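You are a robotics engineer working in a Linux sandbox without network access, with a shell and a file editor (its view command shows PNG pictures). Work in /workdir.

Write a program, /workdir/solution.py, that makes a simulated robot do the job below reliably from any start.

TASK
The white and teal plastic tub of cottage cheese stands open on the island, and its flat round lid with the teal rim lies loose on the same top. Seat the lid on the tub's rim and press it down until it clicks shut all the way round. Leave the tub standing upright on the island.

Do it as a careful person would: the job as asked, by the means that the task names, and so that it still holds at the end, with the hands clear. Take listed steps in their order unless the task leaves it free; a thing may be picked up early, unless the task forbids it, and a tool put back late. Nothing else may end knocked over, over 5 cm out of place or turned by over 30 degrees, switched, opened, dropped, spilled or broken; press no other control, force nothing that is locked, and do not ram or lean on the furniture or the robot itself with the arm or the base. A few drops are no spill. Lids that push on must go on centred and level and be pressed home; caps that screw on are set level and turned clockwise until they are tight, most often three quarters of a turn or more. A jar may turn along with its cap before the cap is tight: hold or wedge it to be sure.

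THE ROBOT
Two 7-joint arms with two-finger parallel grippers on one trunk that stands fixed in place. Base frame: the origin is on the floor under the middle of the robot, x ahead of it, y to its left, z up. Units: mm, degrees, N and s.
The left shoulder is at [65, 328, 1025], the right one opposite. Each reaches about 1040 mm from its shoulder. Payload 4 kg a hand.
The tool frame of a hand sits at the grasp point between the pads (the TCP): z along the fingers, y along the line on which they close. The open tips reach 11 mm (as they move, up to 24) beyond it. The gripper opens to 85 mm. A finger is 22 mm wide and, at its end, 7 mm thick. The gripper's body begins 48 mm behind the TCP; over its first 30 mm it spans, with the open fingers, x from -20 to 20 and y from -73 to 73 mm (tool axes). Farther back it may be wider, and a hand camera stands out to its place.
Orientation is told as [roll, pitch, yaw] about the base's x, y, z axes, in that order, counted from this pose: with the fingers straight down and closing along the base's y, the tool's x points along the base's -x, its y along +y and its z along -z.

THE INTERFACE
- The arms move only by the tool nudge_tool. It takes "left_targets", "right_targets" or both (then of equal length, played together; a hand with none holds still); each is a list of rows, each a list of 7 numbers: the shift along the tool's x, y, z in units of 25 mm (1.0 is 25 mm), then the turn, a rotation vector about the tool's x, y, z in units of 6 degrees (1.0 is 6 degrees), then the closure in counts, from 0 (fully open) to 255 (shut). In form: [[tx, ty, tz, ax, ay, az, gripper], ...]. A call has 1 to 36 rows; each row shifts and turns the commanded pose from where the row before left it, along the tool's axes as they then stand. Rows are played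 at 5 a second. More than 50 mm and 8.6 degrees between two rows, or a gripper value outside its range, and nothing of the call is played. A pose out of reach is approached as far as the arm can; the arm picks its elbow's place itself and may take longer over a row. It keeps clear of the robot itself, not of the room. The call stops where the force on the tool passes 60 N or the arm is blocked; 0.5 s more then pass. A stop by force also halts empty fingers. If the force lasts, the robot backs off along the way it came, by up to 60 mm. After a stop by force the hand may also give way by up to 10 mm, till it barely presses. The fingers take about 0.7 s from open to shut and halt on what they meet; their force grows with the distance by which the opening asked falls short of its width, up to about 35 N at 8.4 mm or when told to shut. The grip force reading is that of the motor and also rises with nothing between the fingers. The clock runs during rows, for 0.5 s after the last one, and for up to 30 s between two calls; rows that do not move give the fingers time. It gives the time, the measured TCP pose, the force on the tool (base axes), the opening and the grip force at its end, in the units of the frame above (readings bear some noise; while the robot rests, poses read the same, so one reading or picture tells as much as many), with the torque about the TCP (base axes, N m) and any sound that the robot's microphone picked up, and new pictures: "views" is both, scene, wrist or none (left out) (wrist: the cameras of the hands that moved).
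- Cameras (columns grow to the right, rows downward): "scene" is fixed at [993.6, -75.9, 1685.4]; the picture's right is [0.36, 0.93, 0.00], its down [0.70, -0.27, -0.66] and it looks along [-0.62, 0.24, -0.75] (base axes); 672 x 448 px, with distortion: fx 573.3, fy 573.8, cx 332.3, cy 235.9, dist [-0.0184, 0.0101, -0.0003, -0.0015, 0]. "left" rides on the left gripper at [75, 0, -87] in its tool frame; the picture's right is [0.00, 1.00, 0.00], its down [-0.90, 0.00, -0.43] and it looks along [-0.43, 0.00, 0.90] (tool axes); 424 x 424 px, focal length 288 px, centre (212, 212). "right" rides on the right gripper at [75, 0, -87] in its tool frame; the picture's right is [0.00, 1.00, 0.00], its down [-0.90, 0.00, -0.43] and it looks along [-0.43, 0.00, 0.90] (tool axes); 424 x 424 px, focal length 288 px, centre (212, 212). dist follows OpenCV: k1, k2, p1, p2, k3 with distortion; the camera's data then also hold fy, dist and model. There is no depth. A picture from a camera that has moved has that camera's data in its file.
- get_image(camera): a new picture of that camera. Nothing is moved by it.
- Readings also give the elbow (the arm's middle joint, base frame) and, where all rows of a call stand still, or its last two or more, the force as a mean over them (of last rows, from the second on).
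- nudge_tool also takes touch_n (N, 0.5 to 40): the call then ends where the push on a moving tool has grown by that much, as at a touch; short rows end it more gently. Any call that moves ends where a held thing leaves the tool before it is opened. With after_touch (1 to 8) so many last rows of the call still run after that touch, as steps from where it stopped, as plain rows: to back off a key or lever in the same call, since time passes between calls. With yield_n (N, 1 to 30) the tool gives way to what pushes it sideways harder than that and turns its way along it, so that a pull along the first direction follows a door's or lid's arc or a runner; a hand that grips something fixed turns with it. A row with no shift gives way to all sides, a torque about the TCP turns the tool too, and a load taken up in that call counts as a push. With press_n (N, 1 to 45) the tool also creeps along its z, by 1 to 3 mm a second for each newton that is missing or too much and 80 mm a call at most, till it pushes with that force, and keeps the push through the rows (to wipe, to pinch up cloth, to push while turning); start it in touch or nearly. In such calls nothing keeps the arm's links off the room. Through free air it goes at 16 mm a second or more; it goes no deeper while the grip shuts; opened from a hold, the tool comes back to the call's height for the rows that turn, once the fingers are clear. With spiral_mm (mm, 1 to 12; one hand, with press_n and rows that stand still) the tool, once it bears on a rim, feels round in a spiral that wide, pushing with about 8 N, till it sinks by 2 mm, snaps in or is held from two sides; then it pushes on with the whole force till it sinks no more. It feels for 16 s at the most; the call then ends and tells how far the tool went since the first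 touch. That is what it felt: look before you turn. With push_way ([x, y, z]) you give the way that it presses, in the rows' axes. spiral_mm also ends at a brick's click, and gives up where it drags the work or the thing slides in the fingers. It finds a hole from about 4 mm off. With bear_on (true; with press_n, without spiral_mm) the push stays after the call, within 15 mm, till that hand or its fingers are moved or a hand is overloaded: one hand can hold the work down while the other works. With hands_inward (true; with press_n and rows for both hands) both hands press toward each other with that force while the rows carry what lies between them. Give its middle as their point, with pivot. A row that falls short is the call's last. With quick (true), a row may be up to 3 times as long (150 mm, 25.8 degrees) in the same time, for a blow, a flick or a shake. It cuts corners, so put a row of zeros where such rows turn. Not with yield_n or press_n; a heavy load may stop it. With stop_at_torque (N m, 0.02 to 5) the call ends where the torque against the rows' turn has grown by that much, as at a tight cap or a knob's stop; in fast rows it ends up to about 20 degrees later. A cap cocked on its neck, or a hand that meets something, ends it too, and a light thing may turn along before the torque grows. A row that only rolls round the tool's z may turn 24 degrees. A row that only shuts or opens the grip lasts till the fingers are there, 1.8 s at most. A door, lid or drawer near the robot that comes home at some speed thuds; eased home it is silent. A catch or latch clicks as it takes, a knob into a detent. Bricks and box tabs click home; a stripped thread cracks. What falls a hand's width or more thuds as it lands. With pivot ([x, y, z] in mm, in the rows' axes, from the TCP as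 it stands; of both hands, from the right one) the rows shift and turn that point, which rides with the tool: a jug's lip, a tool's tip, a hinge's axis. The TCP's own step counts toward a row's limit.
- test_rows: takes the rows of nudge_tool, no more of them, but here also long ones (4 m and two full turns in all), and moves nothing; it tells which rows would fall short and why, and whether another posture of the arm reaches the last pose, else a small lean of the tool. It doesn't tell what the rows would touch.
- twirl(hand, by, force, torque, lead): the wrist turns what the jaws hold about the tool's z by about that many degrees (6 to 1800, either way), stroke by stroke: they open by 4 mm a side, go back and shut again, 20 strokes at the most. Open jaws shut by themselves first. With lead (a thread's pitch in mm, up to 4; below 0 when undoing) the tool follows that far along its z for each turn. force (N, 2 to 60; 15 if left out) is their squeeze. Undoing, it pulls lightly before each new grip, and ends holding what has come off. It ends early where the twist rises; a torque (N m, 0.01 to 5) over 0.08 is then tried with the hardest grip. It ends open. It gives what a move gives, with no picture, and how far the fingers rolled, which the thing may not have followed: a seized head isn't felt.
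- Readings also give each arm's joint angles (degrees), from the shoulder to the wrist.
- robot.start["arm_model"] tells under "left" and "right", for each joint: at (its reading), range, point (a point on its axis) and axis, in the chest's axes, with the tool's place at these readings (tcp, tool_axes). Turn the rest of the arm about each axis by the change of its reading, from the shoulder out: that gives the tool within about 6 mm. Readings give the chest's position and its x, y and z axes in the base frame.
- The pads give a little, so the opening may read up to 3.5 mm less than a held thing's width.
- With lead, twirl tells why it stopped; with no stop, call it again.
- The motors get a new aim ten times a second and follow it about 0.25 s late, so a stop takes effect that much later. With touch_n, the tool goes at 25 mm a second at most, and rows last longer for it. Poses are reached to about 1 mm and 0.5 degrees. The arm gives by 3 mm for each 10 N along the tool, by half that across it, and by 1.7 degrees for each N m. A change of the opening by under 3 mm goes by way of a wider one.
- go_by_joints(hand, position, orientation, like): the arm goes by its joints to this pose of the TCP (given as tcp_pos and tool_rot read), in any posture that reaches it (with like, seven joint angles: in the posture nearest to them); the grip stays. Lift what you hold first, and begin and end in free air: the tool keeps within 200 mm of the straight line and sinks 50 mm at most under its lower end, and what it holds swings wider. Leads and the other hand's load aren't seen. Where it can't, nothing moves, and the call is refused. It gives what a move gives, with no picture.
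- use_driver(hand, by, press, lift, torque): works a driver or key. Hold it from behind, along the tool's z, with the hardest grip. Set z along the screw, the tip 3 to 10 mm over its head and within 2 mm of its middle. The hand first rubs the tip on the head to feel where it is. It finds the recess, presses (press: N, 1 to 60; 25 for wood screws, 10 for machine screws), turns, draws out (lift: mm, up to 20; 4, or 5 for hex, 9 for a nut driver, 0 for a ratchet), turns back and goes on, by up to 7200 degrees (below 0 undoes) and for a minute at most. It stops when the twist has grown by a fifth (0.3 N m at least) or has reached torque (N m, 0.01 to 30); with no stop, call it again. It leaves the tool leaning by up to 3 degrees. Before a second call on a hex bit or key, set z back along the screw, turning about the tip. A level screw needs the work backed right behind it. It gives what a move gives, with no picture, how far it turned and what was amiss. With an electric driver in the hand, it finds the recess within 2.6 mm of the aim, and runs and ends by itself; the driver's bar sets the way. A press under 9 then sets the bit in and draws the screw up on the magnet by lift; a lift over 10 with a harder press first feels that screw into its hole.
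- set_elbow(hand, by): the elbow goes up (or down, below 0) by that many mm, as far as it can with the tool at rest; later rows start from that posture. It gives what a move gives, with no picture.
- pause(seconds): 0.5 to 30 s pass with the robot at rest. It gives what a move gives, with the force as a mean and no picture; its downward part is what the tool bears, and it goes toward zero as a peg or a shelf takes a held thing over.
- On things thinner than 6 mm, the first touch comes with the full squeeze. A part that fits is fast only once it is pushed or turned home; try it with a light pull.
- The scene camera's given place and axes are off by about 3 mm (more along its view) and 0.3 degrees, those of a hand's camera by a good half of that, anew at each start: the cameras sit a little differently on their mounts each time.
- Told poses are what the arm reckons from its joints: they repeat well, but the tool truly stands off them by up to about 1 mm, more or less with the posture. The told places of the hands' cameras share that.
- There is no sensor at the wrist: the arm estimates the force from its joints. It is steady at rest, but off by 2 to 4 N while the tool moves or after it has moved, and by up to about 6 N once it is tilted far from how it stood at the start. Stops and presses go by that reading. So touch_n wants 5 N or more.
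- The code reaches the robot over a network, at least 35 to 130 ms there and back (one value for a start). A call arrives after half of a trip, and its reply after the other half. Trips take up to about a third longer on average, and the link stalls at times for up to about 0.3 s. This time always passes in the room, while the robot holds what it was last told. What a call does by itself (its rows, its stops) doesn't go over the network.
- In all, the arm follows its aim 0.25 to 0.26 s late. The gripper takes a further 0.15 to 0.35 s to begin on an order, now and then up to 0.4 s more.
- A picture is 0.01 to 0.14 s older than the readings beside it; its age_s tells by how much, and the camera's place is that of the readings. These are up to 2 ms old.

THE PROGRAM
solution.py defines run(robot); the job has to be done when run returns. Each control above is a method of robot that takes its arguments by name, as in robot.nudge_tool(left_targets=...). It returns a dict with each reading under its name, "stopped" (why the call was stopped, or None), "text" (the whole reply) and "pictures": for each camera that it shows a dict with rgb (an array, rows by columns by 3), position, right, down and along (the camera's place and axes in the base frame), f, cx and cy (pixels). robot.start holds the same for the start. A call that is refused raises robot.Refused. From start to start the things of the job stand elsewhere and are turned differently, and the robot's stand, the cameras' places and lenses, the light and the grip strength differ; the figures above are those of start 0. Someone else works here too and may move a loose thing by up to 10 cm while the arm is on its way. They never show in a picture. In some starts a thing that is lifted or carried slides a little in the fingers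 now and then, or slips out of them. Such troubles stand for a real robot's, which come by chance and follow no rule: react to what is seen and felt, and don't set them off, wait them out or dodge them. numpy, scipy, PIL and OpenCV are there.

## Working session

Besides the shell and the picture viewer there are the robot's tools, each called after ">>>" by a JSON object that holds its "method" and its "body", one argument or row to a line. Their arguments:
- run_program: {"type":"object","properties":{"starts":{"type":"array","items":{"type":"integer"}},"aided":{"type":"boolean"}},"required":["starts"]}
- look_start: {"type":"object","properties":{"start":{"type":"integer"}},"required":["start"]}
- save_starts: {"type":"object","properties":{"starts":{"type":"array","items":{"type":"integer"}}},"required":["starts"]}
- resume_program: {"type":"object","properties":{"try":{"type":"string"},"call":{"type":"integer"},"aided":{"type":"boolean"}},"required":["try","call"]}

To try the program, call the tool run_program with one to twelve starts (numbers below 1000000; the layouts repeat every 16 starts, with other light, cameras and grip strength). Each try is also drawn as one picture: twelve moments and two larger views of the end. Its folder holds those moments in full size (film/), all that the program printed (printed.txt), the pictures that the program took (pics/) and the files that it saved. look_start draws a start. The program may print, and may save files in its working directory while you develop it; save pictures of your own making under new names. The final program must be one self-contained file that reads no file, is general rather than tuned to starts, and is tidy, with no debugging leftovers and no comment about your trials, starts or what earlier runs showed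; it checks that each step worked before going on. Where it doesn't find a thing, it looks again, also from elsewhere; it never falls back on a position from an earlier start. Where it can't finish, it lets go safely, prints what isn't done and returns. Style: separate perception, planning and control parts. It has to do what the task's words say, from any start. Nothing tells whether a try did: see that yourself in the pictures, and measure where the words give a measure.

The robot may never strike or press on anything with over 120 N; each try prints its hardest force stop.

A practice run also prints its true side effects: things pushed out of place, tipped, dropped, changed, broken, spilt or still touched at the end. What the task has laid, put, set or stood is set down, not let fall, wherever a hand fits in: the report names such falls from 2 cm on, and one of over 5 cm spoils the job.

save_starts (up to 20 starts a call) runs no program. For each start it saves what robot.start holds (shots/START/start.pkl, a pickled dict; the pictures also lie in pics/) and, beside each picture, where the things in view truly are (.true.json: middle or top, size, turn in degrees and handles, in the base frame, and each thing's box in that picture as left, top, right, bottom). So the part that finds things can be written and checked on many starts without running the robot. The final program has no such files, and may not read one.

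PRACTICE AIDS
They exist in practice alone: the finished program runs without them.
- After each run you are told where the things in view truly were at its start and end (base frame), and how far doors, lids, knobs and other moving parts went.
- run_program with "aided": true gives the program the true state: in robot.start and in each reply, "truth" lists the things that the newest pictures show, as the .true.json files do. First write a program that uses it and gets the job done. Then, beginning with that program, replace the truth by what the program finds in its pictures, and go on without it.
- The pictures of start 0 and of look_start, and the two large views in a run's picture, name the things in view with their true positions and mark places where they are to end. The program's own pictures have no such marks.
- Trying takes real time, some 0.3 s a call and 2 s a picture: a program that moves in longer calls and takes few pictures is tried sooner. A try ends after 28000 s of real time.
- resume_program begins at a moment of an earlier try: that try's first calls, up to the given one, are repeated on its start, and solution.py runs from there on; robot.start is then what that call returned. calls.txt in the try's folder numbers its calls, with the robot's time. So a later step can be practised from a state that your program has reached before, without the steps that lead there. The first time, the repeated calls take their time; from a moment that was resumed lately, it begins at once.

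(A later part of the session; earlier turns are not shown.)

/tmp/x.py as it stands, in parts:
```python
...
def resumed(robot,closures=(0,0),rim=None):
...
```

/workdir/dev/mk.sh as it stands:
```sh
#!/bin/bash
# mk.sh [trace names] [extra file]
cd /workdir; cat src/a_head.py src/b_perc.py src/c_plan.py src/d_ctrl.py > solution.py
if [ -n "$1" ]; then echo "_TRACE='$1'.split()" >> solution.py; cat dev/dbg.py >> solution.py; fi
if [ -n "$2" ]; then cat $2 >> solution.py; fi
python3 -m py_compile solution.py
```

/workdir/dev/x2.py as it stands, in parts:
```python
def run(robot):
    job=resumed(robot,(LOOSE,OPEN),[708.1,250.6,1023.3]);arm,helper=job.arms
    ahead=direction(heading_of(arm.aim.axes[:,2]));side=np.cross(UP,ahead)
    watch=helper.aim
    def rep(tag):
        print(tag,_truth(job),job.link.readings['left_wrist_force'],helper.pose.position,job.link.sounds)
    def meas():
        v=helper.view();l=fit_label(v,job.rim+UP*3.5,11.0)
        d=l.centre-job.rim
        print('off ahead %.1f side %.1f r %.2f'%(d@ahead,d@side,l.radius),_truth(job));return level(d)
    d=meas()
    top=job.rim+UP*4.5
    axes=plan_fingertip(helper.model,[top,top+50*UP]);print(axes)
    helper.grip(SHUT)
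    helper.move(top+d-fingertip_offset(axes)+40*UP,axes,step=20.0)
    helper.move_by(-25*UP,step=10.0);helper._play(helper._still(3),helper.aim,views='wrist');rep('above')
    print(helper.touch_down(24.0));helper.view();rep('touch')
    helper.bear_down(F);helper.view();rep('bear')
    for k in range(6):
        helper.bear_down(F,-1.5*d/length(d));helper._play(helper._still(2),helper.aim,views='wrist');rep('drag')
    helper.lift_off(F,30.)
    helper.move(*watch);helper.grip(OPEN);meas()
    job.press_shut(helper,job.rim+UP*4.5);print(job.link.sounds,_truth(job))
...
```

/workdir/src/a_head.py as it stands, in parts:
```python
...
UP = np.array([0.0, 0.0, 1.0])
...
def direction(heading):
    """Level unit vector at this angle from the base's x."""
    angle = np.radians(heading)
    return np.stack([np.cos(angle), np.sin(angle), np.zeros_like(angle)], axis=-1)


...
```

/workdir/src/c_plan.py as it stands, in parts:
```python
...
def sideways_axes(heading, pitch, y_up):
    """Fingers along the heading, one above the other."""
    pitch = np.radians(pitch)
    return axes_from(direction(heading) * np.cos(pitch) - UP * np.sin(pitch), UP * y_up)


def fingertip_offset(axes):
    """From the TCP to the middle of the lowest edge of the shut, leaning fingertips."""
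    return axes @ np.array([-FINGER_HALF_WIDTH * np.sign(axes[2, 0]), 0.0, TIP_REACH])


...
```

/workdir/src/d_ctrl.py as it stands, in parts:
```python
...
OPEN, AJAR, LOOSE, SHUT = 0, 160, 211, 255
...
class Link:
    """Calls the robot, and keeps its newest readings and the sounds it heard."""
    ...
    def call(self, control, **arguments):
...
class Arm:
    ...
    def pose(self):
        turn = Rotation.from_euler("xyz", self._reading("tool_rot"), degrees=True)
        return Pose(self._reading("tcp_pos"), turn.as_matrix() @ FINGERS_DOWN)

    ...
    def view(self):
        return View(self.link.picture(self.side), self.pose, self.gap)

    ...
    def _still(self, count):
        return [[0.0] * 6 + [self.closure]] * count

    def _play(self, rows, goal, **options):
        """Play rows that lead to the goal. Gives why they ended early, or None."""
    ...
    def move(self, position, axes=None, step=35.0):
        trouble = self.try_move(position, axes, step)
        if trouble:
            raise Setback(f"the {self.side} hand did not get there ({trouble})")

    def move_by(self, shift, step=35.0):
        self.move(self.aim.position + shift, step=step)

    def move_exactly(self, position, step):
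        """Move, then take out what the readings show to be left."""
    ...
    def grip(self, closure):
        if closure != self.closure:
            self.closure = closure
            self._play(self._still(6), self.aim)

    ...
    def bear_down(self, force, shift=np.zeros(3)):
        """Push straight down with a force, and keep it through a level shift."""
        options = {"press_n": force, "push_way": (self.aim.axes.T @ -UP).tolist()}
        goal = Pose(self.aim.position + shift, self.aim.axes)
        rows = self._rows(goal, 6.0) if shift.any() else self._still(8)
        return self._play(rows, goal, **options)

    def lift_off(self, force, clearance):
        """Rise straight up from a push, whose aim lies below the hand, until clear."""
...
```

```bash
cd /workdir && cat > dev/x5.py <<'E'
def run(robot):
    job=resumed(robot,(LOOSE,SHUT),[708.1,250.6,1023.3]);arm,helper=job.arms
    def rep(tag):
        q=[q for q in job.link.readings['truth'] if q['name']=='lid'][0];t=[q for q in job.link.readings['truth'] if q['name']=='dairy tub'][0]
        print(tag,q['centre'],q['tilt'],q['foot_top_z'],t['centre'],t['tilt'],t['foot_top_z'],job.link.readings['left_wrist_force'],(helper.pose.position+fingertip_offset(helper.pose.axes)).round(2),job.link.sounds)
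    print(robot.start['text'])
    job.link.call('get_image',camera='scene');rep('start')
    print(job.link.readings['truth'])
    def press(f,n=8):
        r=job.link.call('nudge_tool',left_targets=helper._still(n),press_n=f,push_way=(helper.aim.axes.T@-UP).tolist(),views='wrist');rep(f'f{f}');print('   ',r['stopped'],r.get('left_mean force'))
    press(25);press(25);press(5);press(35);press(42);press(5)
    helper.lift_off(5,10.);job.link.call('get_image',camera='scene');rep('off')
E
cat dev/resume.py dev/x5.py > /tmp/x.py; dev/mk.sh "hook_on" /tmp/x.py; cat runs/007_start0/printed.txt | tail -40
```

```text
## look | t=26.0 Ltcp_pos=[624.6,321.5,1096.0] Ltool_rot=[-0.8,-34.7,-43.7] Lwrist_force=[0.8,-2.5,-2.0] Lft_torque=[0.21,0.04,-0.24] Lfinger_gap=85.1 Lgrip_force=0.0 left hand out of reach,approached as far as the arm can=row 10 (row 10: joint 7 at its end (1 is at the shoulder); short by 8.0 mm and 1.0 degrees) TRUE dairy tub[709.0, 247.0, 969.0]t0 lid[611.0, -98.0, 1077.0]t1
## over | t=28.4 Rtcp_pos=[668.4,204.6,1066.6] Rtool_rot=[81.0,-0.1,-45.1] Rwrist_force=[3.8,1.8,-1.3] Rft_torque=[0.18,-0.09,-0.02] Rfinger_gap=9.2 Rgrip_force=35.0
   lid [711.0, 246.0, 1056.0] 10 tub [709.0, 247.0, 969.0]
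## over | t=30.1 Rtcp_pos=[664.8,207.4,1050.3] Rtool_rot=[81.0,-0.1,-44.9] Rwrist_force=[4.3,2.3,-0.7] Rft_torque=[0.04,0.22,0.15] Rfinger_gap=9.2 Rgrip_force=35.0
   lid [708.0, 248.0, 1039.0] 11 tub [709.0, 247.0, 969.0]
## down | t=31.6 Rtcp_pos=[666.1,206.3,1044.7] Rtool_rot=[81.9,-0.1,-44.8] Rwrist_force=[2.4,2.7,3.4] Rft_torque=[0.31,0.01,0.25] Rfinger_gap=9.2 Rgrip_force=34.6
   lid [709.0, 248.0, 1035.0] 9 tub [709.0, 247.0, 969.0]
## open | t=33.4 Rtcp_pos=[665.4,206.5,1040.6] Rtool_rot=[80.5,0.3,-45.3] Rwrist_force=[2.1,1.4,4.6] Rmean force=[1.88,1.26,4.85] Rft_torque=[0.06,0.21,0.1] Rfinger_gap=16.1 Rgrip_force=0.0
   lid [709.0, 248.0, 1031.0] 11 tub [709.0, 248.0, 969.0]
## back | t=34.7 Rtcp_pos=[662.9,203.5,1037.7] Rtool_rot=[80.8,-0.2,-44.8] Rwrist_force=[3.9,2.5,1.8] Rft_torque=[0.16,0.16,0.13] Rfinger_gap=15.6 Rgrip_force=0.1
   lid [709.0, 248.0, 1028.0] 8 tub [709.0, 248.0, 969.0]
## back | t=36.2 Rtcp_pos=[658.1,200.1,1040.9] Rtool_rot=[81.0,0.0,-45.3] Rwrist_force=[3.7,2.3,-1.1] Rft_torque=[0.15,0.15,0.03] Rfinger_gap=15.2 Rgrip_force=0.1
   lid [709.0, 248.0, 1027.0] 7 tub [709.0, 248.0, 969.0]
## back | t=37.5 Rtcp_pos=[655.7,196.2,1040.8] Rtool_rot=[81.1,0.0,-44.8] Rwrist_force=[3.6,2.3,-1.1] Rft_torque=[0.17,0.16,-0.07] Rfinger_gap=15.2 Rgrip_force=0.1
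   lid [709.0, 248.0, 1023.0] 0 tub [709.0, 248.0, 969.0]
## back | t=39.3 Rtcp_pos=[637.1,177.5,1040.1] Rtool_rot=[80.5,-0.2,-45.2] Rwrist_force=[2.3,2.2,-0.7] Rft_torque=[0.1,0.11,-0.03] Rfinger_gap=15.2 Rgrip_force=0.0
   lid [709.0, 248.0, 1023.0] 0 tub [709.0, 248.0, 969.0]
## back | t=40.8 Rtcp_pos=[560.0,100.1,1080.8] Rtool_rot=[81.3,0.3,-44.7] Rwrist_force=[3.0,1.2,-1.2] Rft_torque=[0.18,0.1,0.04] Rfinger_gap=15.2 Rgrip_force=0.0
   lid [709.0, 248.0, 1023.0] 0 tub [709.0, 248.0, 969.0]
## look | t=42.2 Ltcp_pos=[628.8,324.1,1094.4] Ltool_rot=[0.1,-54.5,-44.7] Lwrist_force=[2.0,-2.0,-3.3] Lft_torque=[-0.11,-0.15,-0.3] Lfinger_gap=85.1 Lgrip_force=0.0 left hand out of reach,approached as far as the arm can=row 4 (row 4: joint 7 at its end (1 is at the shoulder); short by 1.0 mm and 4.0 degrees) TRUE dairy tub[709.0, 248.0, 969.0]t0 lid[709.0, 248.0, 1023.0]t0
```

>>> {"method": "resume_program", "body": {
  "try": "runs/016_start0",
  "call": 85,
  "aided": true
}}

```text
start 0: the program ran to its end; ended at 151 s after 9 calls; force stops 0; side effects: none; picture: runs/020_start0/film.png
truly, at the start (base frame, mm): dairy tub middle [709.0, 247.0, 969.0], turned 84.0 degrees; lid middle [643.0, -64.0, 919.0], turned -45.0 degrees
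truly, at the end (base frame, mm): dairy tub middle [709.0, 247.0, 969.0], turned 84.0 degrees; lid middle [709.0, 247.0, 1023.0], turned -50.0 degrees
t: 136.8
left_tcp_pos: [712.1, 250.1, 1054.6]
left_tool_rot: [-0.2, 15.0, 172.8]
left_wrist_force: [-0.9, -1.0, 0.5]
left_ft_torque: [0.16, -0.24, -0.05]
left_finger_gap: 0.0
left_grip_force: 24.5
left_joint angles: [3.3, 39.1, -8.6, 51.0, 6.4, 75.2, -2.9]
left_elbow: [324.1, 320.0, 1352.0]
right_tcp_pos: [616.2, 159.8, 1056.5]
right_tool_rot: [80.5, -0.4, -47.9]
right_wrist_force: [2.2, 0.8, -0.5]
right_ft_torque: [0.16, 0.12, 0.13]
right_finger_gap: 15.2
right_grip_force: 0.1
right_joint angles: [35.8, 37.1, -7.2, 107.1, -0.2, -44.5, 94.9]
right_elbow: [269.1, -187.0, 1361.0]
left joints allow a turn about the tool's z of: [190.0, -190.0]
chest position: [0.0, -0.3, 1025.0]
chest axes: [[1.0, 0.0, 0.0], [0.0, 1.0, 0.0], [0.0, 0.0, 1.0]]
stopped in row 12 (left hand): the force on the tool changed by as much as was asked; the commanded pose now lies on the row's line, as far along as the tool got
start [708.0, 247.0, 1023.0] 0 [1019.0, 1028.0] [708.0, 247.0, 969.0] 0 [914.0, 1023.0] [-0.9, -1.0, 0.5] [ 707.7  250.7 1028.6] []
[{'name': 'dairy tub', 'centre': [708.0, 247.0, 969.0], 'size': [90.0, 90.0, 109.0], 'yaw': 84.0, 'tilt': 0, 'foot_top_z': [914.0, 1023.0]}, {'name': 'lid', 'centre': [708.0, 247.0, 1023.0], 'size': [98.0, 98.0, 10.0], 'yaw': -50.0, 'tilt': 0, 'foot_top_z': [1019.0, 1028.0]}]
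f25 [708.0, 247.0, 1023.0] 0 [1019.0, 1028.0] [709.0, 247.0, 969.0] 0 [914.0, 1023.0] [-2.3, 0.4, 24.2] [ 707.9  250.8 1028. ] []
    None [-2.44, 0.22, 18.73]
f25 [708.0, 247.0, 1023.0] 0 [1019.0, 1028.0] [709.0, 247.0, 969.0] 0 [914.0, 1023.0] [-2.1, 1.5, 26.1] [ 708.1  250.7 1028. ] []
    None [-2.13, 1.25, 25.3]
f5 [708.0, 247.0, 1023.0] 0 [1019.0, 1028.0] [709.0, 247.0, 969.0] 0 [914.0, 1023.0] [1.0, 0.1, 5.1] [ 708.   250.7 1028.5] []
    None [0.59, 0.2, 8.65]
f35 [709.0, 247.0, 1023.0] 0 [1019.0, 1028.0] [709.0, 247.0, 969.0] 0 [914.0, 1023.0] [-7.5, 1.1, 34.2] [ 708.3  250.7 1028. ] []
    None [-4.75, 1.62, 26.26]
f42 [709.0, 247.0, 1023.0] 0 [1018.0, 1028.0] [709.0, 247.0, 969.0] 0 [914.0, 1023.0] [-7.6, 0.0, 40.7] [ 708.4  250.7 1027.8] []
    None [-7.66, -0.21, 40.58]
f5 [709.0, 247.0, 1023.0] 0 [1019.0, 1028.0] [709.0, 247.0, 969.0] 0 [914.0, 1023.0] [-0.3, -0.5, 5.0] [ 708.5  250.7 1028.5] []
    None [-1.35, -0.26, 13.33]
off [709.0, 247.0, 1023.0] 0 [1019.0, 1028.0] [709.0, 247.0, 969.0] 0 [914.0, 1023.0] [1.6, -1.4, -2.4] [ 707.9  250.5 1038.2] []
```

```bash
cd /workdir && cut -c1-330 runs/008_start0/printed.txt | tail -40; echo; cut -c1-330 runs/009_start0/printed.txt | tail -40; cat runs/016_start0/printed.txt | tail -3; ls runs/016_start0 runs/016_start0/film
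```

```text
## over | t=42.4 Ltcp_pos=[709.0,248.9,1114.8] Ltool_rot=[0.5,-24.7,-10.2] Lwrist_force=[0.0,0.4,-1.6] Lft_torque=[-0.21,-0.11,-0.33] Lfinger_gap=0.0 Lgrip_force=28.3 TRUE dairy tub[709.0, 248.0, 969.0]t0 lid[709.0, 248.0, 1023.0]t0
## over | t=44.4 Ltcp_pos=[708.7,247.6,1059.3] Ltool_rot=[-0.2,-25.3,-10.0] Lwrist_force=[0.8,-1.3,-1.5] Lmean force=[0.97,-1.46,-1.44] Lft_torque=[0.22,0.01,-0.19] Lfinger_gap=0.0 Lgrip_force=28.1 TRUE dairy tub[709.0, 248.0, 969.0]t0 lid[709.0, 248.0, 1023.0]t0
## k0 | t=46.1 Ltcp_pos=[709.1,247.7,1054.8] Ltool_rot=[0.0,-24.8,-10.1] Lwrist_force=[-0.2,-0.8,0.0] Lmean force=[-0.12,-0.8,-0.11] Lft_torque=[0.1,-0.23,-0.18] Lfinger_gap=0.0 Lgrip_force=28.4 TRUE dairy tub[709.0, 248.0, 969.0]t0 lid[709.0, 248.0, 1023.0]t0
## k1 | t=47.7 Ltcp_pos=[709.0,247.4,1053.6] Ltool_rot=[0.0,-25.0,-10.0] Lwrist_force=[-1.1,0.0,3.3] Lmean force=[-0.95,-0.21,3.33] Lft_torque=[-0.04,-0.31,-0.25] Lfinger_gap=0.0 Lgrip_force=25.3 TRUE dairy tub[709.0, 248.0, 969.0]t0 lid[709.0, 248.0, 1023.0]t0
## k2 | t=49.3 Ltcp_pos=[708.3,247.8,1053.4] Ltool_rot=[-0.1,-25.5,-9.6] Lwrist_force=[-0.2,0.1,5.4] Lmean force=[-0.47,-0.32,5.41] Lft_torque=[-0.24,-0.49,-0.26] Lfinger_gap=0.0 Lgrip_force=25.1 TRUE dairy tub[709.0, 248.0, 969.0]t0 lid[708.0, 248.0, 1023.0]t0
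## k3 | t=51.1 Ltcp_pos=[708.4,247.5,1052.3] Ltool_rot=[0.3,-25.2,-10.3] Lwrist_force=[1.7,0.4,11.2] Lmean force=[0.38,0.16,11.86] Lft_torque=[-0.11,-0.09,-0.26] Lfinger_gap=0.0 Lgrip_force=25.2 heard=snap TRUE dairy tub[709.0, 248.0, 969.0]t0 lid[709.0, 248.0, 1022.0]t0
## k4 | t=53.1 Ltcp_pos=[708.3,247.8,1052.2] Ltool_rot=[-0.2,-25.7,-10.1] Lwrist_force=[1.1,-1.1,19.3] Lmean force=[1.18,-0.89,19.12] Lft_torque=[0.06,0.11,-0.26] Lfinger_gap=0.0 Lgrip_force=24.9 TRUE dairy tub[709.0, 248.0, 969.0]t0 lid[709.0, 248.0, 1022.0]t0
## k5 | t=55.3 Ltcp_pos=[708.5,247.6,1052.1] Ltool_rot=[0.1,-25.1,-10.0] Lwrist_force=[0.7,-1.1,29.0] Lmean force=[1.08,-0.91,29.24] Lft_torque=[0.13,-0.09,-0.21] Lfinger_gap=0.0 Lgrip_force=24.9 TRUE dairy tub[709.0, 248.0, 969.0]t0 lid[709.0, 248.0, 1022.0]t0
## k6 | t=57.7 Ltcp_pos=[708.2,247.6,1051.9] Ltool_rot=[0.1,-25.8,-10.0] Lwrist_force=[1.1,-0.3,44.8] Lmean force=[1.08,-0.29,44.75] Lft_torque=[0.07,0.14,-0.28] Lfinger_gap=0.0 Lgrip_force=25.0 TRUE dairy tub[709.0, 248.0, 969.0]t0 lid[709.0, 248.0, 1022.0]t0
## k7 | stopped=stopped in row 8 (left hand): the force on the tool passed its limit at 61 N (the readings are from after the stop); the commanded pose is now the measured one t=59.7 Ltcp_pos=[708.9,249.2,1052.6] Ltool_rot=[-0.2,-26.0,-9.7] Lwrist_force=[-1.1,-0.5,2.8] Lmean force=[1.44,0.3,60.59] Lft_torque=[-0.02,-0.02,-0.3] L
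## k8 | t=62.5 Ltcp_pos=[708.9,249.0,1052.1] Ltool_rot=[0.0,-26.0,-9.8] Lwrist_force=[-0.6,1.3,21.6] Lmean force=[-0.48,1.32,21.67] Lft_torque=[0.17,0.07,-0.1] Lfinger_gap=0.0 Lgrip_force=24.5 stops so far=1,the hardest at 61 N TRUE dairy tub[709.0, 247.0, 969.0]t0 lid[709.0, 247.0, 1022.0]t0
## up | t=64.0 Ltcp_pos=[709.3,245.8,1078.1] Ltool_rot=[-0.3,-24.0,-10.0] Lwrist_force=[0.9,-0.7,0.0] Lft_torque=[0.07,0.04,-0.18] Lfinger_gap=0.0 Lgrip_force=28.0 stops so far=1,the hardest at 61 N TRUE dairy tub[709.0, 247.0, 969.0]t0 lid[709.0, 247.0, 1022.0]t0

## up | t=52.1 Ltcp_pos=[709.8,248.5,1058.7] Ltool_rot=[-0.2,-24.6,-10.1] Lwrist_force=[0.1,-0.9,-2.1] Lft_torque=[0.1,-0.03,-0.31] Lfinger_gap=0.0 Lgrip_force=28.4
## over | t=53.5 Ltcp_pos=[737.0,249.0,1057.4] Ltool_rot=[0.2,-25.0,-9.7] Lwrist_force=[-1.1,0.0,-1.9] Lft_torque=[-0.06,-0.27,-0.27] Lfinger_gap=0.0 Lgrip_force=28.1
## press0 | t=55.7 Ltcp_pos=[735.8,247.5,1051.7] Ltool_rot=[0.1,-26.5,-9.8] Lwrist_force=[0.6,0.2,28.3] Lmean force=[0.28,-0.07,17.91] Lft_torque=[0.14,-0.02,-0.23] Lfinger_gap=0.0 Lgrip_force=24.9 TRUE dairy tub[709.0, 248.0, 969.0]t0 lid[709.0, 248.0, 1022.0]t0
## up | t=56.7 Ltcp_pos=[737.0,247.5,1052.2] Ltool_rot=[-0.3,-24.0,-9.8] Lwrist_force=[-0.4,0.2,14.7] Lft_torque=[0.1,0.14,-0.36] Lfinger_gap=0.0 Lgrip_force=24.9
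## over | t=57.9 Ltcp_pos=[724.3,270.3,1052.5] Ltool_rot=[-0.2,-24.8,-10.3] Lwrist_force=[3.8,-4.5,5.6] Lft_torque=[0.19,0.0,-0.21] Lfinger_gap=0.0 Lgrip_force=25.1
## press60 | t=60.1 Ltcp_pos=[723.8,270.2,1052.1] Ltool_rot=[0.2,-25.8,-10.4] Lwrist_force=[3.1,-1.5,27.7] Lmean force=[2.8,-1.62,23.42] Lft_torque=[0.19,-0.01,-0.25] Lfinger_gap=0.0 Lgrip_force=24.8 TRUE dairy tub[698.0, 265.0, 969.0]t0 lid[698.0, 265.0, 1022.0]t0
## up | t=61.0 Ltcp_pos=[724.2,270.3,1052.4] Ltool_rot=[0.1,-24.5,-10.1] Lwrist_force=[5.0,-6.2,12.1] Lft_torque=[0.11,0.2,-0.08] Lfinger_gap=0.0 Lgrip_force=24.8
## over | t=62.2 Ltcp_pos=[694.7,275.6,1052.7] Ltool_rot=[0.0,-24.4,-9.8] Lwrist_force=[3.7,-0.5,3.1] Lft_torque=[-0.11,-0.09,-0.11] Lfinger_gap=0.0 Lgrip_force=24.5
## press120 | t=64.4 Ltcp_pos=[693.9,275.6,1051.9] Ltool_rot=[0.3,-25.5,-9.8] Lwrist_force=[4.3,4.0,28.4] Lmean force=[3.72,3.07,23.07] Lft_torque=[-0.19,-0.13,-0.23] Lfinger_gap=0.0 Lgrip_force=24.6 TRUE dairy tub[670.0, 269.0, 969.0]t0 lid[670.0, 269.0, 1022.0]t0
## up | t=65.4 Ltcp_pos=[694.8,275.2,1052.5] Ltool_rot=[-0.1,-24.2,-9.9] Lwrist_force=[2.5,3.9,12.4] Lft_torque=[0.21,-0.02,-0.15] Lfinger_gap=0.0 Lgrip_force=24.9
## over | t=66.8 Ltcp_pos=[681.2,245.3,1052.8] Ltool_rot=[-0.1,-24.5,-9.9] Lwrist_force=[2.7,1.9,4.0] Lft_torque=[0.0,0.26,-0.17] Lfinger_gap=0.0 Lgrip_force=24.9
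## press180 | t=69.0 Ltcp_pos=[680.8,245.1,1052.1] Ltool_rot=[-0.1,-25.7,-10.1] Lwrist_force=[2.3,3.3,27.7] Lmean force=[1.95,3.3,22.82] Lft_torque=[0.01,-0.1,-0.21] Lfinger_gap=0.0 Lgrip_force=24.7 TRUE dairy tub[658.0, 247.0, 969.0]t0 lid[658.0, 247.0, 1022.0]t0
## up | t=70.0 Ltcp_pos=[681.3,245.0,1052.3] Ltool_rot=[0.0,-24.2,-10.1] Lwrist_force=[2.6,-1.1,10.2] Lft_torque=[-0.14,-0.09,-0.18] Lfinger_gap=0.0 Lgrip_force=25.2
## over | t=71.1 Ltcp_pos=[694.5,226.0,1053.7] Ltool_rot=[-0.1,-24.3,-9.9] Lwrist_force=[0.9,0.8,3.2] Lft_torque=[0.07,-0.09,-0.22] Lfinger_gap=0.0 Lgrip_force=28.5
## press240 | t=73.3 Ltcp_pos=[694.7,224.9,1053.0] Ltool_rot=[0.2,-25.9,-9.9] Lwrist_force=[2.5,1.5,25.3] Lmean force=[2.77,1.42,23.15] Lft_torque=[-0.01,-0.45,-0.12] Lfinger_gap=0.0 Lgrip_force=24.3 TRUE dairy tub[666.0, 236.0, 974.0]t12 lid[672.0, 227.0, 1027.0]t12
## up | t=74.3 Ltcp_pos=[694.6,224.2,1053.4] Ltool_rot=[-0.1,-24.1,-9.9] Lwrist_force=[0.7,-0.2,11.8] Lft_torque=[0.2,-0.1,-0.09] Lfinger_gap=0.0 Lgrip_force=24.7
## over | t=75.5 Ltcp_pos=[722.5,222.1,1049.7] Ltool_rot=[-0.6,-24.3,-9.9] Lwrist_force=[0.9,-0.9,-2.4] Lft_torque=[-0.04,-0.01,-0.31] Lfinger_gap=0.0 Lgrip_force=28.5
## press300 | t=77.7 Ltcp_pos=[724.2,221.4,1009.1] Ltool_rot=[-0.4,-24.5,-10.0] Lwrist_force=[6.0,-1.9,9.5] Lmean force=[1.99,-1.31,1.58] Lft_torque=[0.26,0.21,-0.23] Lfinger_gap=0.0 Lgrip_force=28.2 TRUE dairy tub[657.0, 245.0, 969.0]t0 lid[657.0, 245.0, 1022.0]t0
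## up | t=79.5 Ltcp_pos=[720.8,223.9,1058.2] Ltool_rot=[-0.1,-25.0,-10.0] Lwrist_force=[-1.4,0.5,-2.0] Lft_torque=[0.0,-0.22,-0.29] Lfinger_gap=0.0 Lgrip_force=27.9
## look | t=81.2 Ltcp_pos=[595.2,312.0,1097.2] Ltool_rot=[0.3,-45.1,-30.1] Lwrist_force=[1.3,-1.1,-2.0] Lft_torque=[0.04,-0.06,-0.37] Lfinger_gap=85.1 Lgrip_force=0.0 TRUE dairy tub[653.0, 246.0, 969.0]t0 lid[653.0, 246.0, 1022.0]t0
## pre | t=82.5 Rtcp_pos=[631.3,169.3,1022.0] Rtool_rot=[90.0,0.1,-45.2] Rwrist_force=[2.6,1.8,-1.1] Rft_torque=[0.28,-0.09,0.02] Rfinger_gap=28.4 Rgrip_force=0.2
## pre | t=84.2 Rtcp_pos=[659.7,197.6,1022.1] Rtool_rot=[90.0,0.0,-45.2] Rwrist_force=[2.6,-0.6,0.4] Rft_torque=[0.06,-0.03,-0.04] Rfinger_gap=28.4 Rgrip_force=0.1
## pry | t=86.4 Rtcp_pos=[658.6,199.1,1036.8] Rtool_rot=[89.7,0.0,-45.0] Rwrist_force=[2.2,2.2,-4.9] Rft_torque=[0.25,-0.02,-0.1] Rfinger_gap=28.8 Rgrip_force=2.1
[{'name': 'dairy tub', 'centre': [660.0, 263.0, 970.0], 'size': [90.0, 90.0, 109.0], 'yaw': 94.0, 'tilt': 3, 'foot_top_z': [913.0, 1027.0]}, {'name': 'lid', 'centre': [660.0, 266.0, 1024.0], 'size': [98.0, 98.0, 10.0], 'yaw': -36.0, 'tilt': 3, 'foot_top_z': [1015.0, 1032.0]}]
## pry | t=88.7 Rtcp_pos=[660.2,197.7,1022.8] Rtool_rot=[90.1,-0.1,-44.7] Rwrist_force=[3.0,2.2,-0.6] Rft_torque=[0.23,0.08,0.09] Rfinger_gap=28.4 Rgrip_force=0.0
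## out | t=90.5 Rtcp_pos=[631.3,169.2,1022.2] Rtool_rot=[90.0,-0.1,-45.2] Rwrist_force=[3.3,1.8,-1.5] Rft_torque=[0.37,-0.01,0.03] Rfinger_gap=28.4 Rgrip_force=0.0 TRUE dairy tub[660.0, 264.0, 969.0]t0 lid[660.0, 264.0, 1022.0]t0
drag tub[708, 247, 969]t0 lid[708, 247, 1023]t0 [2.0, 0.1, 3.1] [ 711.6  249.1 1054.6] []
off ahead -0.4 side -0.4 r 33.72 tub[708, 247, 969]t0 lid[708, 247, 1023]t0
['snap'] tub[709, 247, 969]t0 lid[708, 247, 1023]t0
runs/016_start0:
calls.txt
film
film.png
pics
printed.txt
solution.py

runs/016_start0/film:
00_91s.png
01_98s.png
02_98s.png
03_107s.png
04_113s.png
05_113s.png
06_120s.png
07_120s.png
08_128s.png
09_137s.png
10_137s.png
11_141s.png
```

```bash
cd /workdir && cat > dev/x6.py <<'E'
def run(robot):
    job=resumed(robot,(LOOSE,OPEN),[708.1,250.6,1023.3]);arm,helper=job.arms
    def rep(tag):
        job.link.call('get_image',camera='scene')
        q=[q for q in job.link.readings['truth'] if q['name']=='lid'][0];t=[q for q in job.link.readings['truth'] if q['name']=='dairy tub'][0]
        print(tag,q['centre'],q['tilt'],q['foot_top_z'],t['centre'],t['tilt'],t['foot_top_z'],job.link.readings['right_wrist_force'],job.link.sounds)
    rep('start')
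    axes=sideways_axes(42.,0,1);ahead=axes[:,2];c=np.array([708.5,247.,1022.])
    arm.grip(170)
    arm.move(c-120*ahead,axes);arm.view();rep('pre')
    arm.move_exactly(c-80*ahead,step=8.);arm.view()
    arm.move_exactly(c-68.5*ahead,step=2.);rep('in')
    for k in range(5):
        arm.move_by(4*UP,step=1.5);rep('up')
E
cat dev/resume.py dev/x6.py > /tmp/x.py; dev/mk.sh "hook_on" /tmp/x.py
```

```text
(no output)
```

>>> {"method": "resume_program", "body": {
  "try": "runs/016_start0",
  "call": 80,
  "aided": true
}}

```text
start 0: the program ran to its end; ended at 143 s after 21 calls; force stops 0; side effects: yoghurt tub/cap is still touched; picture: runs/021_start0/film.png
truly, at the start (base frame, mm): dairy tub middle [709.0, 247.0, 969.0], turned 84.0 degrees; lid middle [643.0, -64.0, 919.0], turned -45.0 degrees
truly, at the end (base frame, mm): dairy tub middle [705.0, 244.0, 971.0], turned 84.0 degrees; lid middle [709.0, 247.0, 1026.0], turned -50.0 degrees
start [708.0, 247.0, 1023.0] 0 [1019.0, 1028.0] [708.0, 247.0, 969.0] 0 [914.0, 1023.0] [2.0, 0.7, -1.4] []
pre [708.0, 247.0, 1023.0] 0 [1019.0, 1028.0] [708.0, 247.0, 969.0] 0 [914.0, 1023.0] [3.1, 2.1, -0.9] []
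in [708.0, 247.0, 1023.0] 0 [1019.0, 1028.0] [708.0, 247.0, 969.0] 0 [914.0, 1023.0] [2.7, 1.7, 0.4] []
up [708.0, 247.0, 1023.0] 0 [1019.0, 1028.0] [708.0, 247.0, 969.0] 0 [914.0, 1023.0] [2.6, 2.0, -0.4] []
up [708.0, 247.0, 1023.0] 0 [1019.0, 1028.0] [708.0, 247.0, 969.0] 0 [914.0, 1023.0] [3.1, 1.9, -0.9] []
up [708.0, 247.0, 1023.0] 0 [1019.0, 1028.0] [708.0, 247.0, 969.0] 0 [914.0, 1023.0] [4.3, 1.9, -1.3] []
up [708.0, 247.0, 1025.0] 3 [1018.0, 1032.0] [707.0, 246.0, 970.0] 3 [913.0, 1027.0] [3.9, 2.5, -3.5] []
up [709.0, 247.0, 1026.0] 5 [1017.0, 1036.0] [705.0, 244.0, 971.0] 5 [911.0, 1032.0] [4.9, 2.4, -3.7] []
```

```bash
cd /workdir && cat > dev/logall.py <<'E'
_call=Link.call
def _logged(self,control,**a):
    r=_call(self,control,**a)
    T={q['name']:q for q in self.readings.get('truth',[])}
    q=T.get('lid');t=T.get('dairy tub')
    s='left' if 'left_targets' in a or a.get('hand')=='left' or a.get('camera')=='left' else 'right'
    print(f"{self.readings['t']:.1f}",control[:5],s[0],{k:v for k,v in a.items() if k in('press_n','touch_n','spiral_mm')},self.readings[s+'_tcp_pos'],self.readings[s+'_wrist_force'],'HEARD '+str(r['heard']) if r.get('heard') else '',q and (q['centre'],q['tilt'],q['foot_top_z']),t and (t['centre'][:2],t['tilt']),(r.get('stopped') or '')[28:60])
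    return r
Link.call=_logged
E
sed -i 's/^F=11.0/F=4.0/; s/for k in range(6):/for k in range(4):/' dev/x2.py; cat dev/resume.py dev/logall.py dev/x2.py > /tmp/x.py; dev/mk.sh "hook_on" /tmp/x.py
```

```text
(no output)
```

>>> {"method": "resume_program", "body": {
  "try": "runs/014_start0",
  "call": 60,
  "aided": true
}}

```text
start 0: the program ran to its end; ended at 141 s after 27 calls; force stops 0; side effects: none; picture: runs/022_start0/film.png
truly, at the start (base frame, mm): dairy tub middle [709.0, 247.0, 969.0], turned 84.0 degrees; lid middle [643.0, -64.0, 919.0], turned -45.0 degrees
truly, at the end (base frame, mm): dairy tub middle [709.0, 247.0, 969.0], turned 84.0 degrees; lid middle [709.0, 247.0, 1022.0], turned -50.0 degrees
 {'press_n': 4.0} [714.2, 250.8, 1056.9] [1.6, 1.3, 5.4]  ([710.0, 249.0, 1026.0], 4, [1017.0, 1035.0]) ([708.0, 247.0], 0) 
119.4 nudge l {} [713.6, 250.6, 1056.7] [0.8, 2.1, 5.0]  ([709.0, 249.0, 1026.0], 4, [1017.0, 1034.0]) ([708.0, 247.0], 0) 
drag tub[708, 247, 969]t0 lid[709, 249, 1026]t4 [0.8, 2.1, 5.0] [ 713.6  250.6 1056.7] []
120.2 nudge l {'press_n': 4.0} [712.4, 249.5, 1054.6] [-0.7, 0.6, 3.5]  ([708.0, 247.0, 1023.0], 0, [1019.0, 1028.0]) ([708.0, 247.0], 0) 
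121.2 nudge l {} [712.3, 249.4, 1054.6] [-0.8, 0.0, 3.7]  ([708.0, 247.0, 1023.0], 0, [1019.0, 1028.0]) ([708.0, 247.0], 0) 
drag tub[708, 247, 969]t0 lid[708, 247, 1023]t0 [-0.8, 0.0, 3.7] [ 712.3  249.4 1054.6] []
122.0 nudge l {'press_n': 4.0} [712.1, 249.3, 1054.6] [0.6, 0.9, 3.8]  ([708.0, 247.0, 1023.0], 0, [1019.0, 1028.0]) ([708.0, 247.0], 0) 
122.9 nudge l {} [712.0, 249.3, 1054.6] [0.6, 0.6, 3.8]  ([708.0, 247.0, 1023.0], 0, [1019.0, 1028.0]) ([708.0, 247.0], 0) 
drag tub[708, 247, 969]t0 lid[708, 247, 1023]t0 [0.6, 0.6, 3.8] [ 712.   249.3 1054.6] []
124.3 nudge l {} [710.9, 247.3, 1086.3] [0.7, -0.2, -0.8]  ([708.0, 247.0, 1023.0], 0, [1019.0, 1028.0]) ([708.0, 247.0], 0) 
125.7 nudge l {} [679.4, 248.7, 1164.5] [-0.2, -0.9, -1.6]  ([708.0, 247.0, 1023.0], 0, [1019.0, 1028.0]) ([708.0, 247.0], 0) 
128.4 nudge l {} [679.6, 248.3, 1163.7] [0.8, -0.9, -1.2]  ([708.0, 247.0, 1023.0], 0, [1019.0, 1028.0]) ([708.0, 247.0], 0) 
128.4 get_i l {} [679.6, 248.3, 1163.7] [0.8, -0.9, -1.2]  ([708.0, 247.0, 1023.0], 0, [1019.0, 1028.0]) ([708.0, 247.0], 0) 
off ahead -0.4 side -0.3 r 33.68 tub[708, 247, 969]t0 lid[708, 247, 1023]t0
131.3 nudge l {} [679.6, 248.2, 1163.7] [1.3, -0.8, -1.7]  ([708.0, 247.0, 1023.0], 0, [1019.0, 1028.0]) ([708.0, 247.0], 0) 
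132.7 nudge l {} [712.4, 250.2, 1094.2] [1.1, 0.0, -0.6]  ([708.0, 247.0, 1023.0], 0, [1019.0, 1028.0]) ([708.0, 247.0], 0) 
133.9 nudge l {} [712.7, 250.5, 1068.8] [1.4, 0.7, -1.5]  ([708.0, 247.0, 1023.0], 0, [1019.0, 1028.0]) ([708.0, 247.0], 0) 
136.7 nudge l {'touch_n': 6} [713.2, 250.5, 1054.5] [-0.9, -1.4, 0.6]  ([708.0, 247.0, 1023.0], 0, [1019.0, 1028.0]) ([708.0, 247.0], 0) ): the force on the tool changed
138.9 nudge l {'press_n': 25.0} [712.6, 250.6, 1052.9] [-2.1, 0.3, 24.7] HEARD snap ([709.0, 247.0, 1022.0], 0, [1017.0, 1027.0]) ([709.0, 247.0], 0) 
140.7 nudge l {} [712.0, 250.3, 1088.7] [0.6, 0.3, 0.0]  ([709.0, 247.0, 1022.0], 0, [1017.0, 1027.0]) ([709.0, 247.0], 0) 
['snap'] tub[709, 247, 969]t0 lid[709, 247, 1022]t0
```

```bash
cd /workdir && cat runs/022_start0/printed.txt
```

```text
103.3 get_i l {} [679.2, 248.2, 1163.8] [-1.3, -2.0, -0.8]  ([710.0, 250.0, 1026.0], 4, [1017.0, 1035.0]) ([709.0, 247.0], 0) 
off ahead 2.9 side 0.0 r 33.93 tub[709, 247, 969]t0 lid[710, 250, 1026]t4
[[ 1.  -0.1  0.3]
 [-0.1 -1.  -0. ]
 [ 0.3 -0.  -1. ]]
106.9 nudge l {} [680.3, 247.7, 1162.7] [-0.5, -0.7, -2.4]  ([710.0, 250.0, 1026.0], 4, [1017.0, 1035.0]) ([709.0, 247.0], 0) 
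108.3 nudge l {} [715.5, 250.9, 1093.0] [0.0, -1.0, -0.6]  ([710.0, 250.0, 1026.0], 4, [1017.0, 1035.0]) ([709.0, 247.0], 0) 
109.5 nudge l {} [714.5, 251.2, 1068.9] [1.3, -1.1, -0.4]  ([710.0, 250.0, 1026.0], 4, [1017.0, 1035.0]) ([709.0, 247.0], 0) 
110.7 nudge l {} [714.6, 251.2, 1068.1] [1.1, -1.0, -1.8]  ([710.0, 250.0, 1026.0], 4, [1017.0, 1035.0]) ([709.0, 247.0], 0) 
above tub[709, 247, 969]t0 lid[710, 250, 1026]t4 [1.1, -1.0, -1.8] [ 714.6  251.2 1068.1] []
113.5 nudge l {'touch_n': 6} [715.2, 250.9, 1057.4] [0.3, -0.6, -1.0]  ([710.0, 250.0, 1026.0], 4, [1017.0, 1035.0]) ([709.0, 247.0], 0) ): the force on the tool changed
True
113.5 get_i l {} [715.2, 250.9, 1057.4] [0.3, -0.6, -1.0]  ([710.0, 250.0, 1026.0], 4, [1017.0, 1035.0]) ([709.0, 247.0], 0) 
touch tub[709, 247, 969]t0 lid[710, 250, 1026]t4 [0.3, -0.6, -1.0] [ 715.2  250.9 1057.4] []
115.8 nudge l {'press_n': 4.0} [715.2, 250.9, 1057.1] [-0.6, -0.9, 3.6]  ([711.0, 250.0, 1026.0], 4, [1017.0, 1035.0]) ([709.0, 247.0], 0) 
115.8 get_i l {} [715.2, 250.9, 1057.1] [-0.6, -0.9, 3.6]  ([711.0, 250.0, 1026.0], 4, [1017.0, 1035.0]) ([709.0, 247.0], 0) 
bear tub[709, 247, 969]t0 lid[711, 250, 1026]t4 [-0.6, -0.9, 3.6] [ 715.2  250.9 1057.1] []
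116.6 nudge l {'press_n': 4.0} [714.9, 250.9, 1057.1] [2.0, -0.5, 4.0]  ([710.0, 250.0, 1026.0], 4, [1017.0, 1035.0]) ([709.0, 247.0], 0) 
117.6 nudge l {} [714.7, 250.8, 1057.1] [1.3, 0.2, 4.2]  ([710.0, 250.0, 1026.0], 4, [1017.0, 1035.0]) ([708.0, 247.0], 0) 
drag tub[708, 247, 969]t0 lid[710, 250, 1026]t4 [1.3, 0.2, 4.2] [ 714.7  250.8 1057.1] []
118.4 nudge l {'press_n': 4.0} [714.2, 250.8, 1056.9] [1.6, 1.3, 5.4]  ([710.0, 249.0, 1026.0], 4, [1017.0, 1035.0]) ([708.0, 247.0], 0) 
119.4 nudge l {} [713.6, 250.6, 1056.7] [0.8, 2.1, 5.0]  ([709.0, 249.0, 1026.0], 4, [1017.0, 1034.0]) ([708.0, 247.0], 0) 
drag tub[708, 247, 969]t0 lid[709, 249, 1026]t4 [0.8, 2.1, 5.0] [ 713.6  250.6 1056.7] []
120.2 nudge l {'press_n': 4.0} [712.4, 249.5, 1054.6] [-0.7, 0.6, 3.5]  ([708.0, 247.0, 1023.0], 0, [1019.0, 1028.0]) ([708.0, 247.0], 0) 
121.2 nudge l {} [712.3, 249.4, 1054.6] [-0.8, 0.0, 3.7]  ([708.0, 247.0, 1023.0], 0, [1019.0, 1028.0]) ([708.0, 247.0], 0) 
drag tub[708, 247, 969]t0 lid[708, 247, 1023]t0 [-0.8, 0.0, 3.7] [ 712.3  249.4 1054.6] []
122.0 nudge l {'press_n': 4.0} [712.1, 249.3, 1054.6] [0.6, 0.9, 3.8]  ([708.0, 247.0, 1023.0], 0, [1019.0, 1028.0]) ([708.0, 247.0], 0) 
122.9 nudge l {} [712.0, 249.3, 1054.6] [0.6, 0.6, 3.8]  ([708.0, 247.0, 1023.0], 0, [1019.0, 1028.0]) ([708.0, 247.0], 0) 
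drag tub[708, 247, 969]t0 lid[708, 247, 1023]t0 [0.6, 0.6, 3.8] [ 712.   249.3 1054.6] []
124.3 nudge l {} [710.9, 247.3, 1086.3] [0.7, -0.2, -0.8]  ([708.0, 247.0, 1023.0], 0, [1019.0, 1028.0]) ([708.0, 247.0], 0) 
125.7 nudge l {} [679.4, 248.7, 1164.5] [-0.2, -0.9, -1.6]  ([708.0, 247.0, 1023.0], 0, [1019.0, 1028.0]) ([708.0, 247.0], 0) 
128.4 nudge l {} [679.6, 248.3, 1163.7] [0.8, -0.9, -1.2]  ([708.0, 247.0, 1023.0], 0, [1019.0, 1028.0]) ([708.0, 247.0], 0) 
128.4 get_i l {} [679.6, 248.3, 1163.7] [0.8, -0.9, -1.2]  ([708.0, 247.0, 1023.0], 0, [1019.0, 1028.0]) ([708.0, 247.0], 0) 
off ahead -0.4 side -0.3 r 33.68 tub[708, 247, 969]t0 lid[708, 247, 1023]t0
131.3 nudge l {} [679.6, 248.2, 1163.7] [1.3, -0.8, -1.7]  ([708.0, 247.0, 1023.0], 0, [1019.0, 1028.0]) ([708.0, 247.0], 0) 
132.7 nudge l {} [712.4, 250.2, 1094.2] [1.1, 0.0, -0.6]  ([708.0, 247.0, 1023.0], 0, [1019.0, 1028.0]) ([708.0, 247.0], 0) 
133.9 nudge l {} [712.7, 250.5, 1068.8] [1.4, 0.7, -1.5]  ([708.0, 247.0, 1023.0], 0, [1019.0, 1028.0]) ([708.0, 247.0], 0) 
136.7 nudge l {'touch_n': 6} [713.2, 250.5, 1054.5] [-0.9, -1.4, 0.6]  ([708.0, 247.0, 1023.0], 0, [1019.0, 1028.0]) ([708.0, 247.0], 0) ): the force on the tool changed
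138.9 nudge l {'press_n': 25.0} [712.6, 250.6, 1052.9] [-2.1, 0.3, 24.7] HEARD snap ([709.0, 247.0, 1022.0], 0, [1017.0, 1027.0]) ([709.0, 247.0], 0) 
140.7 nudge l {} [712.0, 250.3, 1088.7] [0.6, 0.3, 0.0]  ([709.0, 247.0, 1022.0], 0, [1017.0, 1027.0]) ([709.0, 247.0], 0) 
['snap'] tub[709, 247, 969]t0 lid[709, 247, 1022]t0
```

```bash
cd /workdir && cat > dev/x7.py <<'E'
def run(robot):
    print([l for l in robot.start['text'].split('\n') if 'heard' in l or 'stopp' in l or l.startswith('t:') or 'left_tcp' in l or 'left_wrist' in l],[q for q in robot.start.get('truth',[]) if q['name']=='lid'])
    r=robot.pause(seconds=1);print(r.get('heard'))
E
cat dev/resume.py dev/x7.py > /tmp/x.py; dev/mk.sh "hook_on" /tmp/x.py
```

```text
(no output)
```

>>> {"method": "resume_program", "body": {
  "try": "runs/016_start0",
  "call": 78,
  "aided": true
}}

```text
start 0: the program ran to its end; ended at 126 s after 1 calls; force stops 0; side effects: none; picture: runs/023_start0/film.png
truly, at the start (base frame, mm): dairy tub middle [709.0, 247.0, 969.0], turned 84.0 degrees; lid middle [643.0, -64.0, 919.0], turned -45.0 degrees
truly, at the end (base frame, mm): dairy tub middle [708.0, 247.0, 969.0], turned 84.0 degrees; lid middle [708.0, 247.0, 1023.0], turned -50.0 degrees
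['t: 124.3', 'left_tcp_pos: [710.2, 247.4, 1085.5]', 'left_wrist_force: [0.6, 0.0, -0.2]', 'heard: snap'] [{'name': 'lid', 'centre': [708.0, 247.0, 1023.0], 'size': [98.0, 98.0, 10.0], 'yaw': -50.0, 'tilt': 0, 'foot_top_z': [1019.0, 1028.0]}]
None
```

>>> {"method": "resume_program", "body": {
  "try": "runs/016_start0",
  "call": 86,
  "aided": true
}}

```text
start 0: the program ran to its end; ended at 141 s after 1 calls; force stops 0; side effects: yoghurt tub/cap is still touched; picture: runs/024_start0/film.png
truly, at the start (base frame, mm): dairy tub middle [709.0, 247.0, 969.0], turned 84.0 degrees; lid middle [643.0, -64.0, 919.0], turned -45.0 degrees
truly, at the end (base frame, mm): dairy tub middle [709.0, 247.0, 969.0], turned 84.0 degrees; lid middle [708.0, 247.0, 1023.0], turned -50.0 degrees
['t: 138.9', 'left_tcp_pos: [711.7, 250.2, 1054.1]', 'left_wrist_force: [-2.3, 0.9, 24.2]'] [{'name': 'lid', 'centre': [708.0, 247.0, 1023.0], 'size': [98.0, 98.0, 10.0], 'yaw': -50.0, 'tilt': 0, 'foot_top_z': [1019.0, 1028.0]}]
None
```

```bash
cd /workdir && cat > dev/x8.py <<'E'
def run(robot):
    job=resumed(robot,(LOOSE,SHUT),[708.1,250.6,1023.3]);arm,helper=job.arms
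    for f in (3,4,5,6,7,8,9,10,11,12,13,14,16,18,22):
        job.link.call('nudge_tool',left_targets=helper._still(8),press_n=f,push_way=(helper.aim.axes.T@-UP).tolist(),views='wrist')
        if job.link.sounds and f>14:break
E
cat dev/resume.py dev/logall.py dev/x8.py > /tmp/x.py; dev/mk.sh "hook_on" /tmp/x.py; tail -5 runs/022_start0/calls.txt
```

```text
83 132.7 s nudge_tool
84 133.9 s nudge_tool
85 136.7 s nudge_tool
86 138.9 s nudge_tool
87 140.7 s nudge_tool
```

>>> {"method": "resume_program", "body": {
  "try": "runs/022_start0",
  "call": 85,
  "aided": true
}}

```text
start 0: the program ran to its end; ended at 165 s after 13 calls; force stops 0; side effects: yoghurt tub/cap is still touched; picture: runs/025_start0/film.png
truly, at the start (base frame, mm): dairy tub middle [709.0, 247.0, 969.0], turned 84.0 degrees; lid middle [643.0, -64.0, 919.0], turned -45.0 degrees
truly, at the end (base frame, mm): dairy tub middle [709.0, 247.0, 969.0], turned 84.0 degrees; lid middle [709.0, 247.0, 1022.0], turned -50.0 degrees
138.9 nudge l {'press_n': 3} [712.7, 250.6, 1054.4] [-0.1, -1.0, 2.9]  ([708.0, 247.0, 1023.0], 0, [1019.0, 1028.0]) ([708.0, 247.0], 0) 
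141.1 nudge l {'press_n': 4} [712.7, 250.5, 1054.4] [0.4, -0.4, 4.8]  ([708.0, 247.0, 1023.0], 0, [1019.0, 1028.0]) ([708.0, 247.0], 0) 
143.3 nudge l {'press_n': 5} [712.6, 250.5, 1054.4] [0.6, -0.2, 4.5]  ([708.0, 247.0, 1023.0], 0, [1019.0, 1028.0]) ([708.0, 247.0], 0) 
145.5 nudge l {'press_n': 6} [712.6, 250.4, 1054.3] [0.6, 0.2, 5.6]  ([708.0, 247.0, 1023.0], 0, [1019.0, 1028.0]) ([708.0, 247.0], 0) 
147.7 nudge l {'press_n': 7} [712.6, 250.3, 1054.3] [0.4, -1.3, 6.5]  ([708.0, 247.0, 1023.0], 0, [1019.0, 1028.0]) ([708.0, 247.0], 0) 
149.9 nudge l {'press_n': 8} [712.7, 250.3, 1054.2] [0.2, -0.7, 7.9]  ([708.0, 247.0, 1023.0], 0, [1018.0, 1028.0]) ([708.0, 247.0], 0) 
152.1 nudge l {'press_n': 9} [712.8, 250.2, 1054.1] [-0.9, -0.3, 9.3]  ([709.0, 247.0, 1023.0], 0, [1018.0, 1028.0]) ([708.0, 247.0], 0) 
154.2 nudge l {'press_n': 10} [712.8, 250.3, 1054.1] [0.6, -2.4, 10.4]  ([709.0, 247.0, 1023.0], 0, [1018.0, 1028.0]) ([708.0, 247.0], 0) 
156.4 nudge l {'press_n': 11} [712.7, 250.3, 1054.1] [1.0, -1.2, 11.0]  ([709.0, 247.0, 1023.0], 0, [1018.0, 1028.0]) ([708.0, 247.0], 0) 
158.6 nudge l {'press_n': 12} [713.2, 250.0, 1054.0] [-1.6, -1.0, 12.7]  ([709.0, 247.0, 1023.0], 0, [1018.0, 1028.0]) ([708.0, 247.0], 0) 
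160.8 nudge l {'press_n': 13} [713.2, 250.2, 1053.9] [0.3, -0.6, 13.0]  ([709.0, 247.0, 1023.0], 0, [1018.0, 1028.0]) ([708.0, 247.0], 0) 
163.0 nudge l {'press_n': 14} [712.8, 250.7, 1053.1] [-0.7, -0.3, 13.3] HEARD snap ([708.0, 247.0, 1022.0], 0, [1017.0, 1027.0]) ([708.0, 247.0], 0) 
165.2 nudge l {'press_n': 16} [712.9, 250.7, 1053.1] [-3.1, 0.1, 15.7]  ([709.0, 247.0, 1022.0], 0, [1017.0, 1027.0]) ([709.0, 247.0], 0)
```

```bash
cd /workdir && cat > dev/x9.py <<'E'
def run(robot):
    job=resumed(robot,(LOOSE,SHUT),[708.1,250.6,1023.3]);arm,helper=job.arms
    helper.bear_down(4.)
    for h in (222.,222.,222.,42.,42.,42.,42.,42.,42.):
        helper.bear_down(4.,1.5*direction(h));helper._play(helper._still(2),helper.aim,views='wrist')
    helper.lift_off(4,20.)
    helper.view()
E
cat dev/resume.py dev/logall.py dev/x9.py > /tmp/x.py; dev/mk.sh "hook_on" /tmp/x.py
```

```text
(no output)
```

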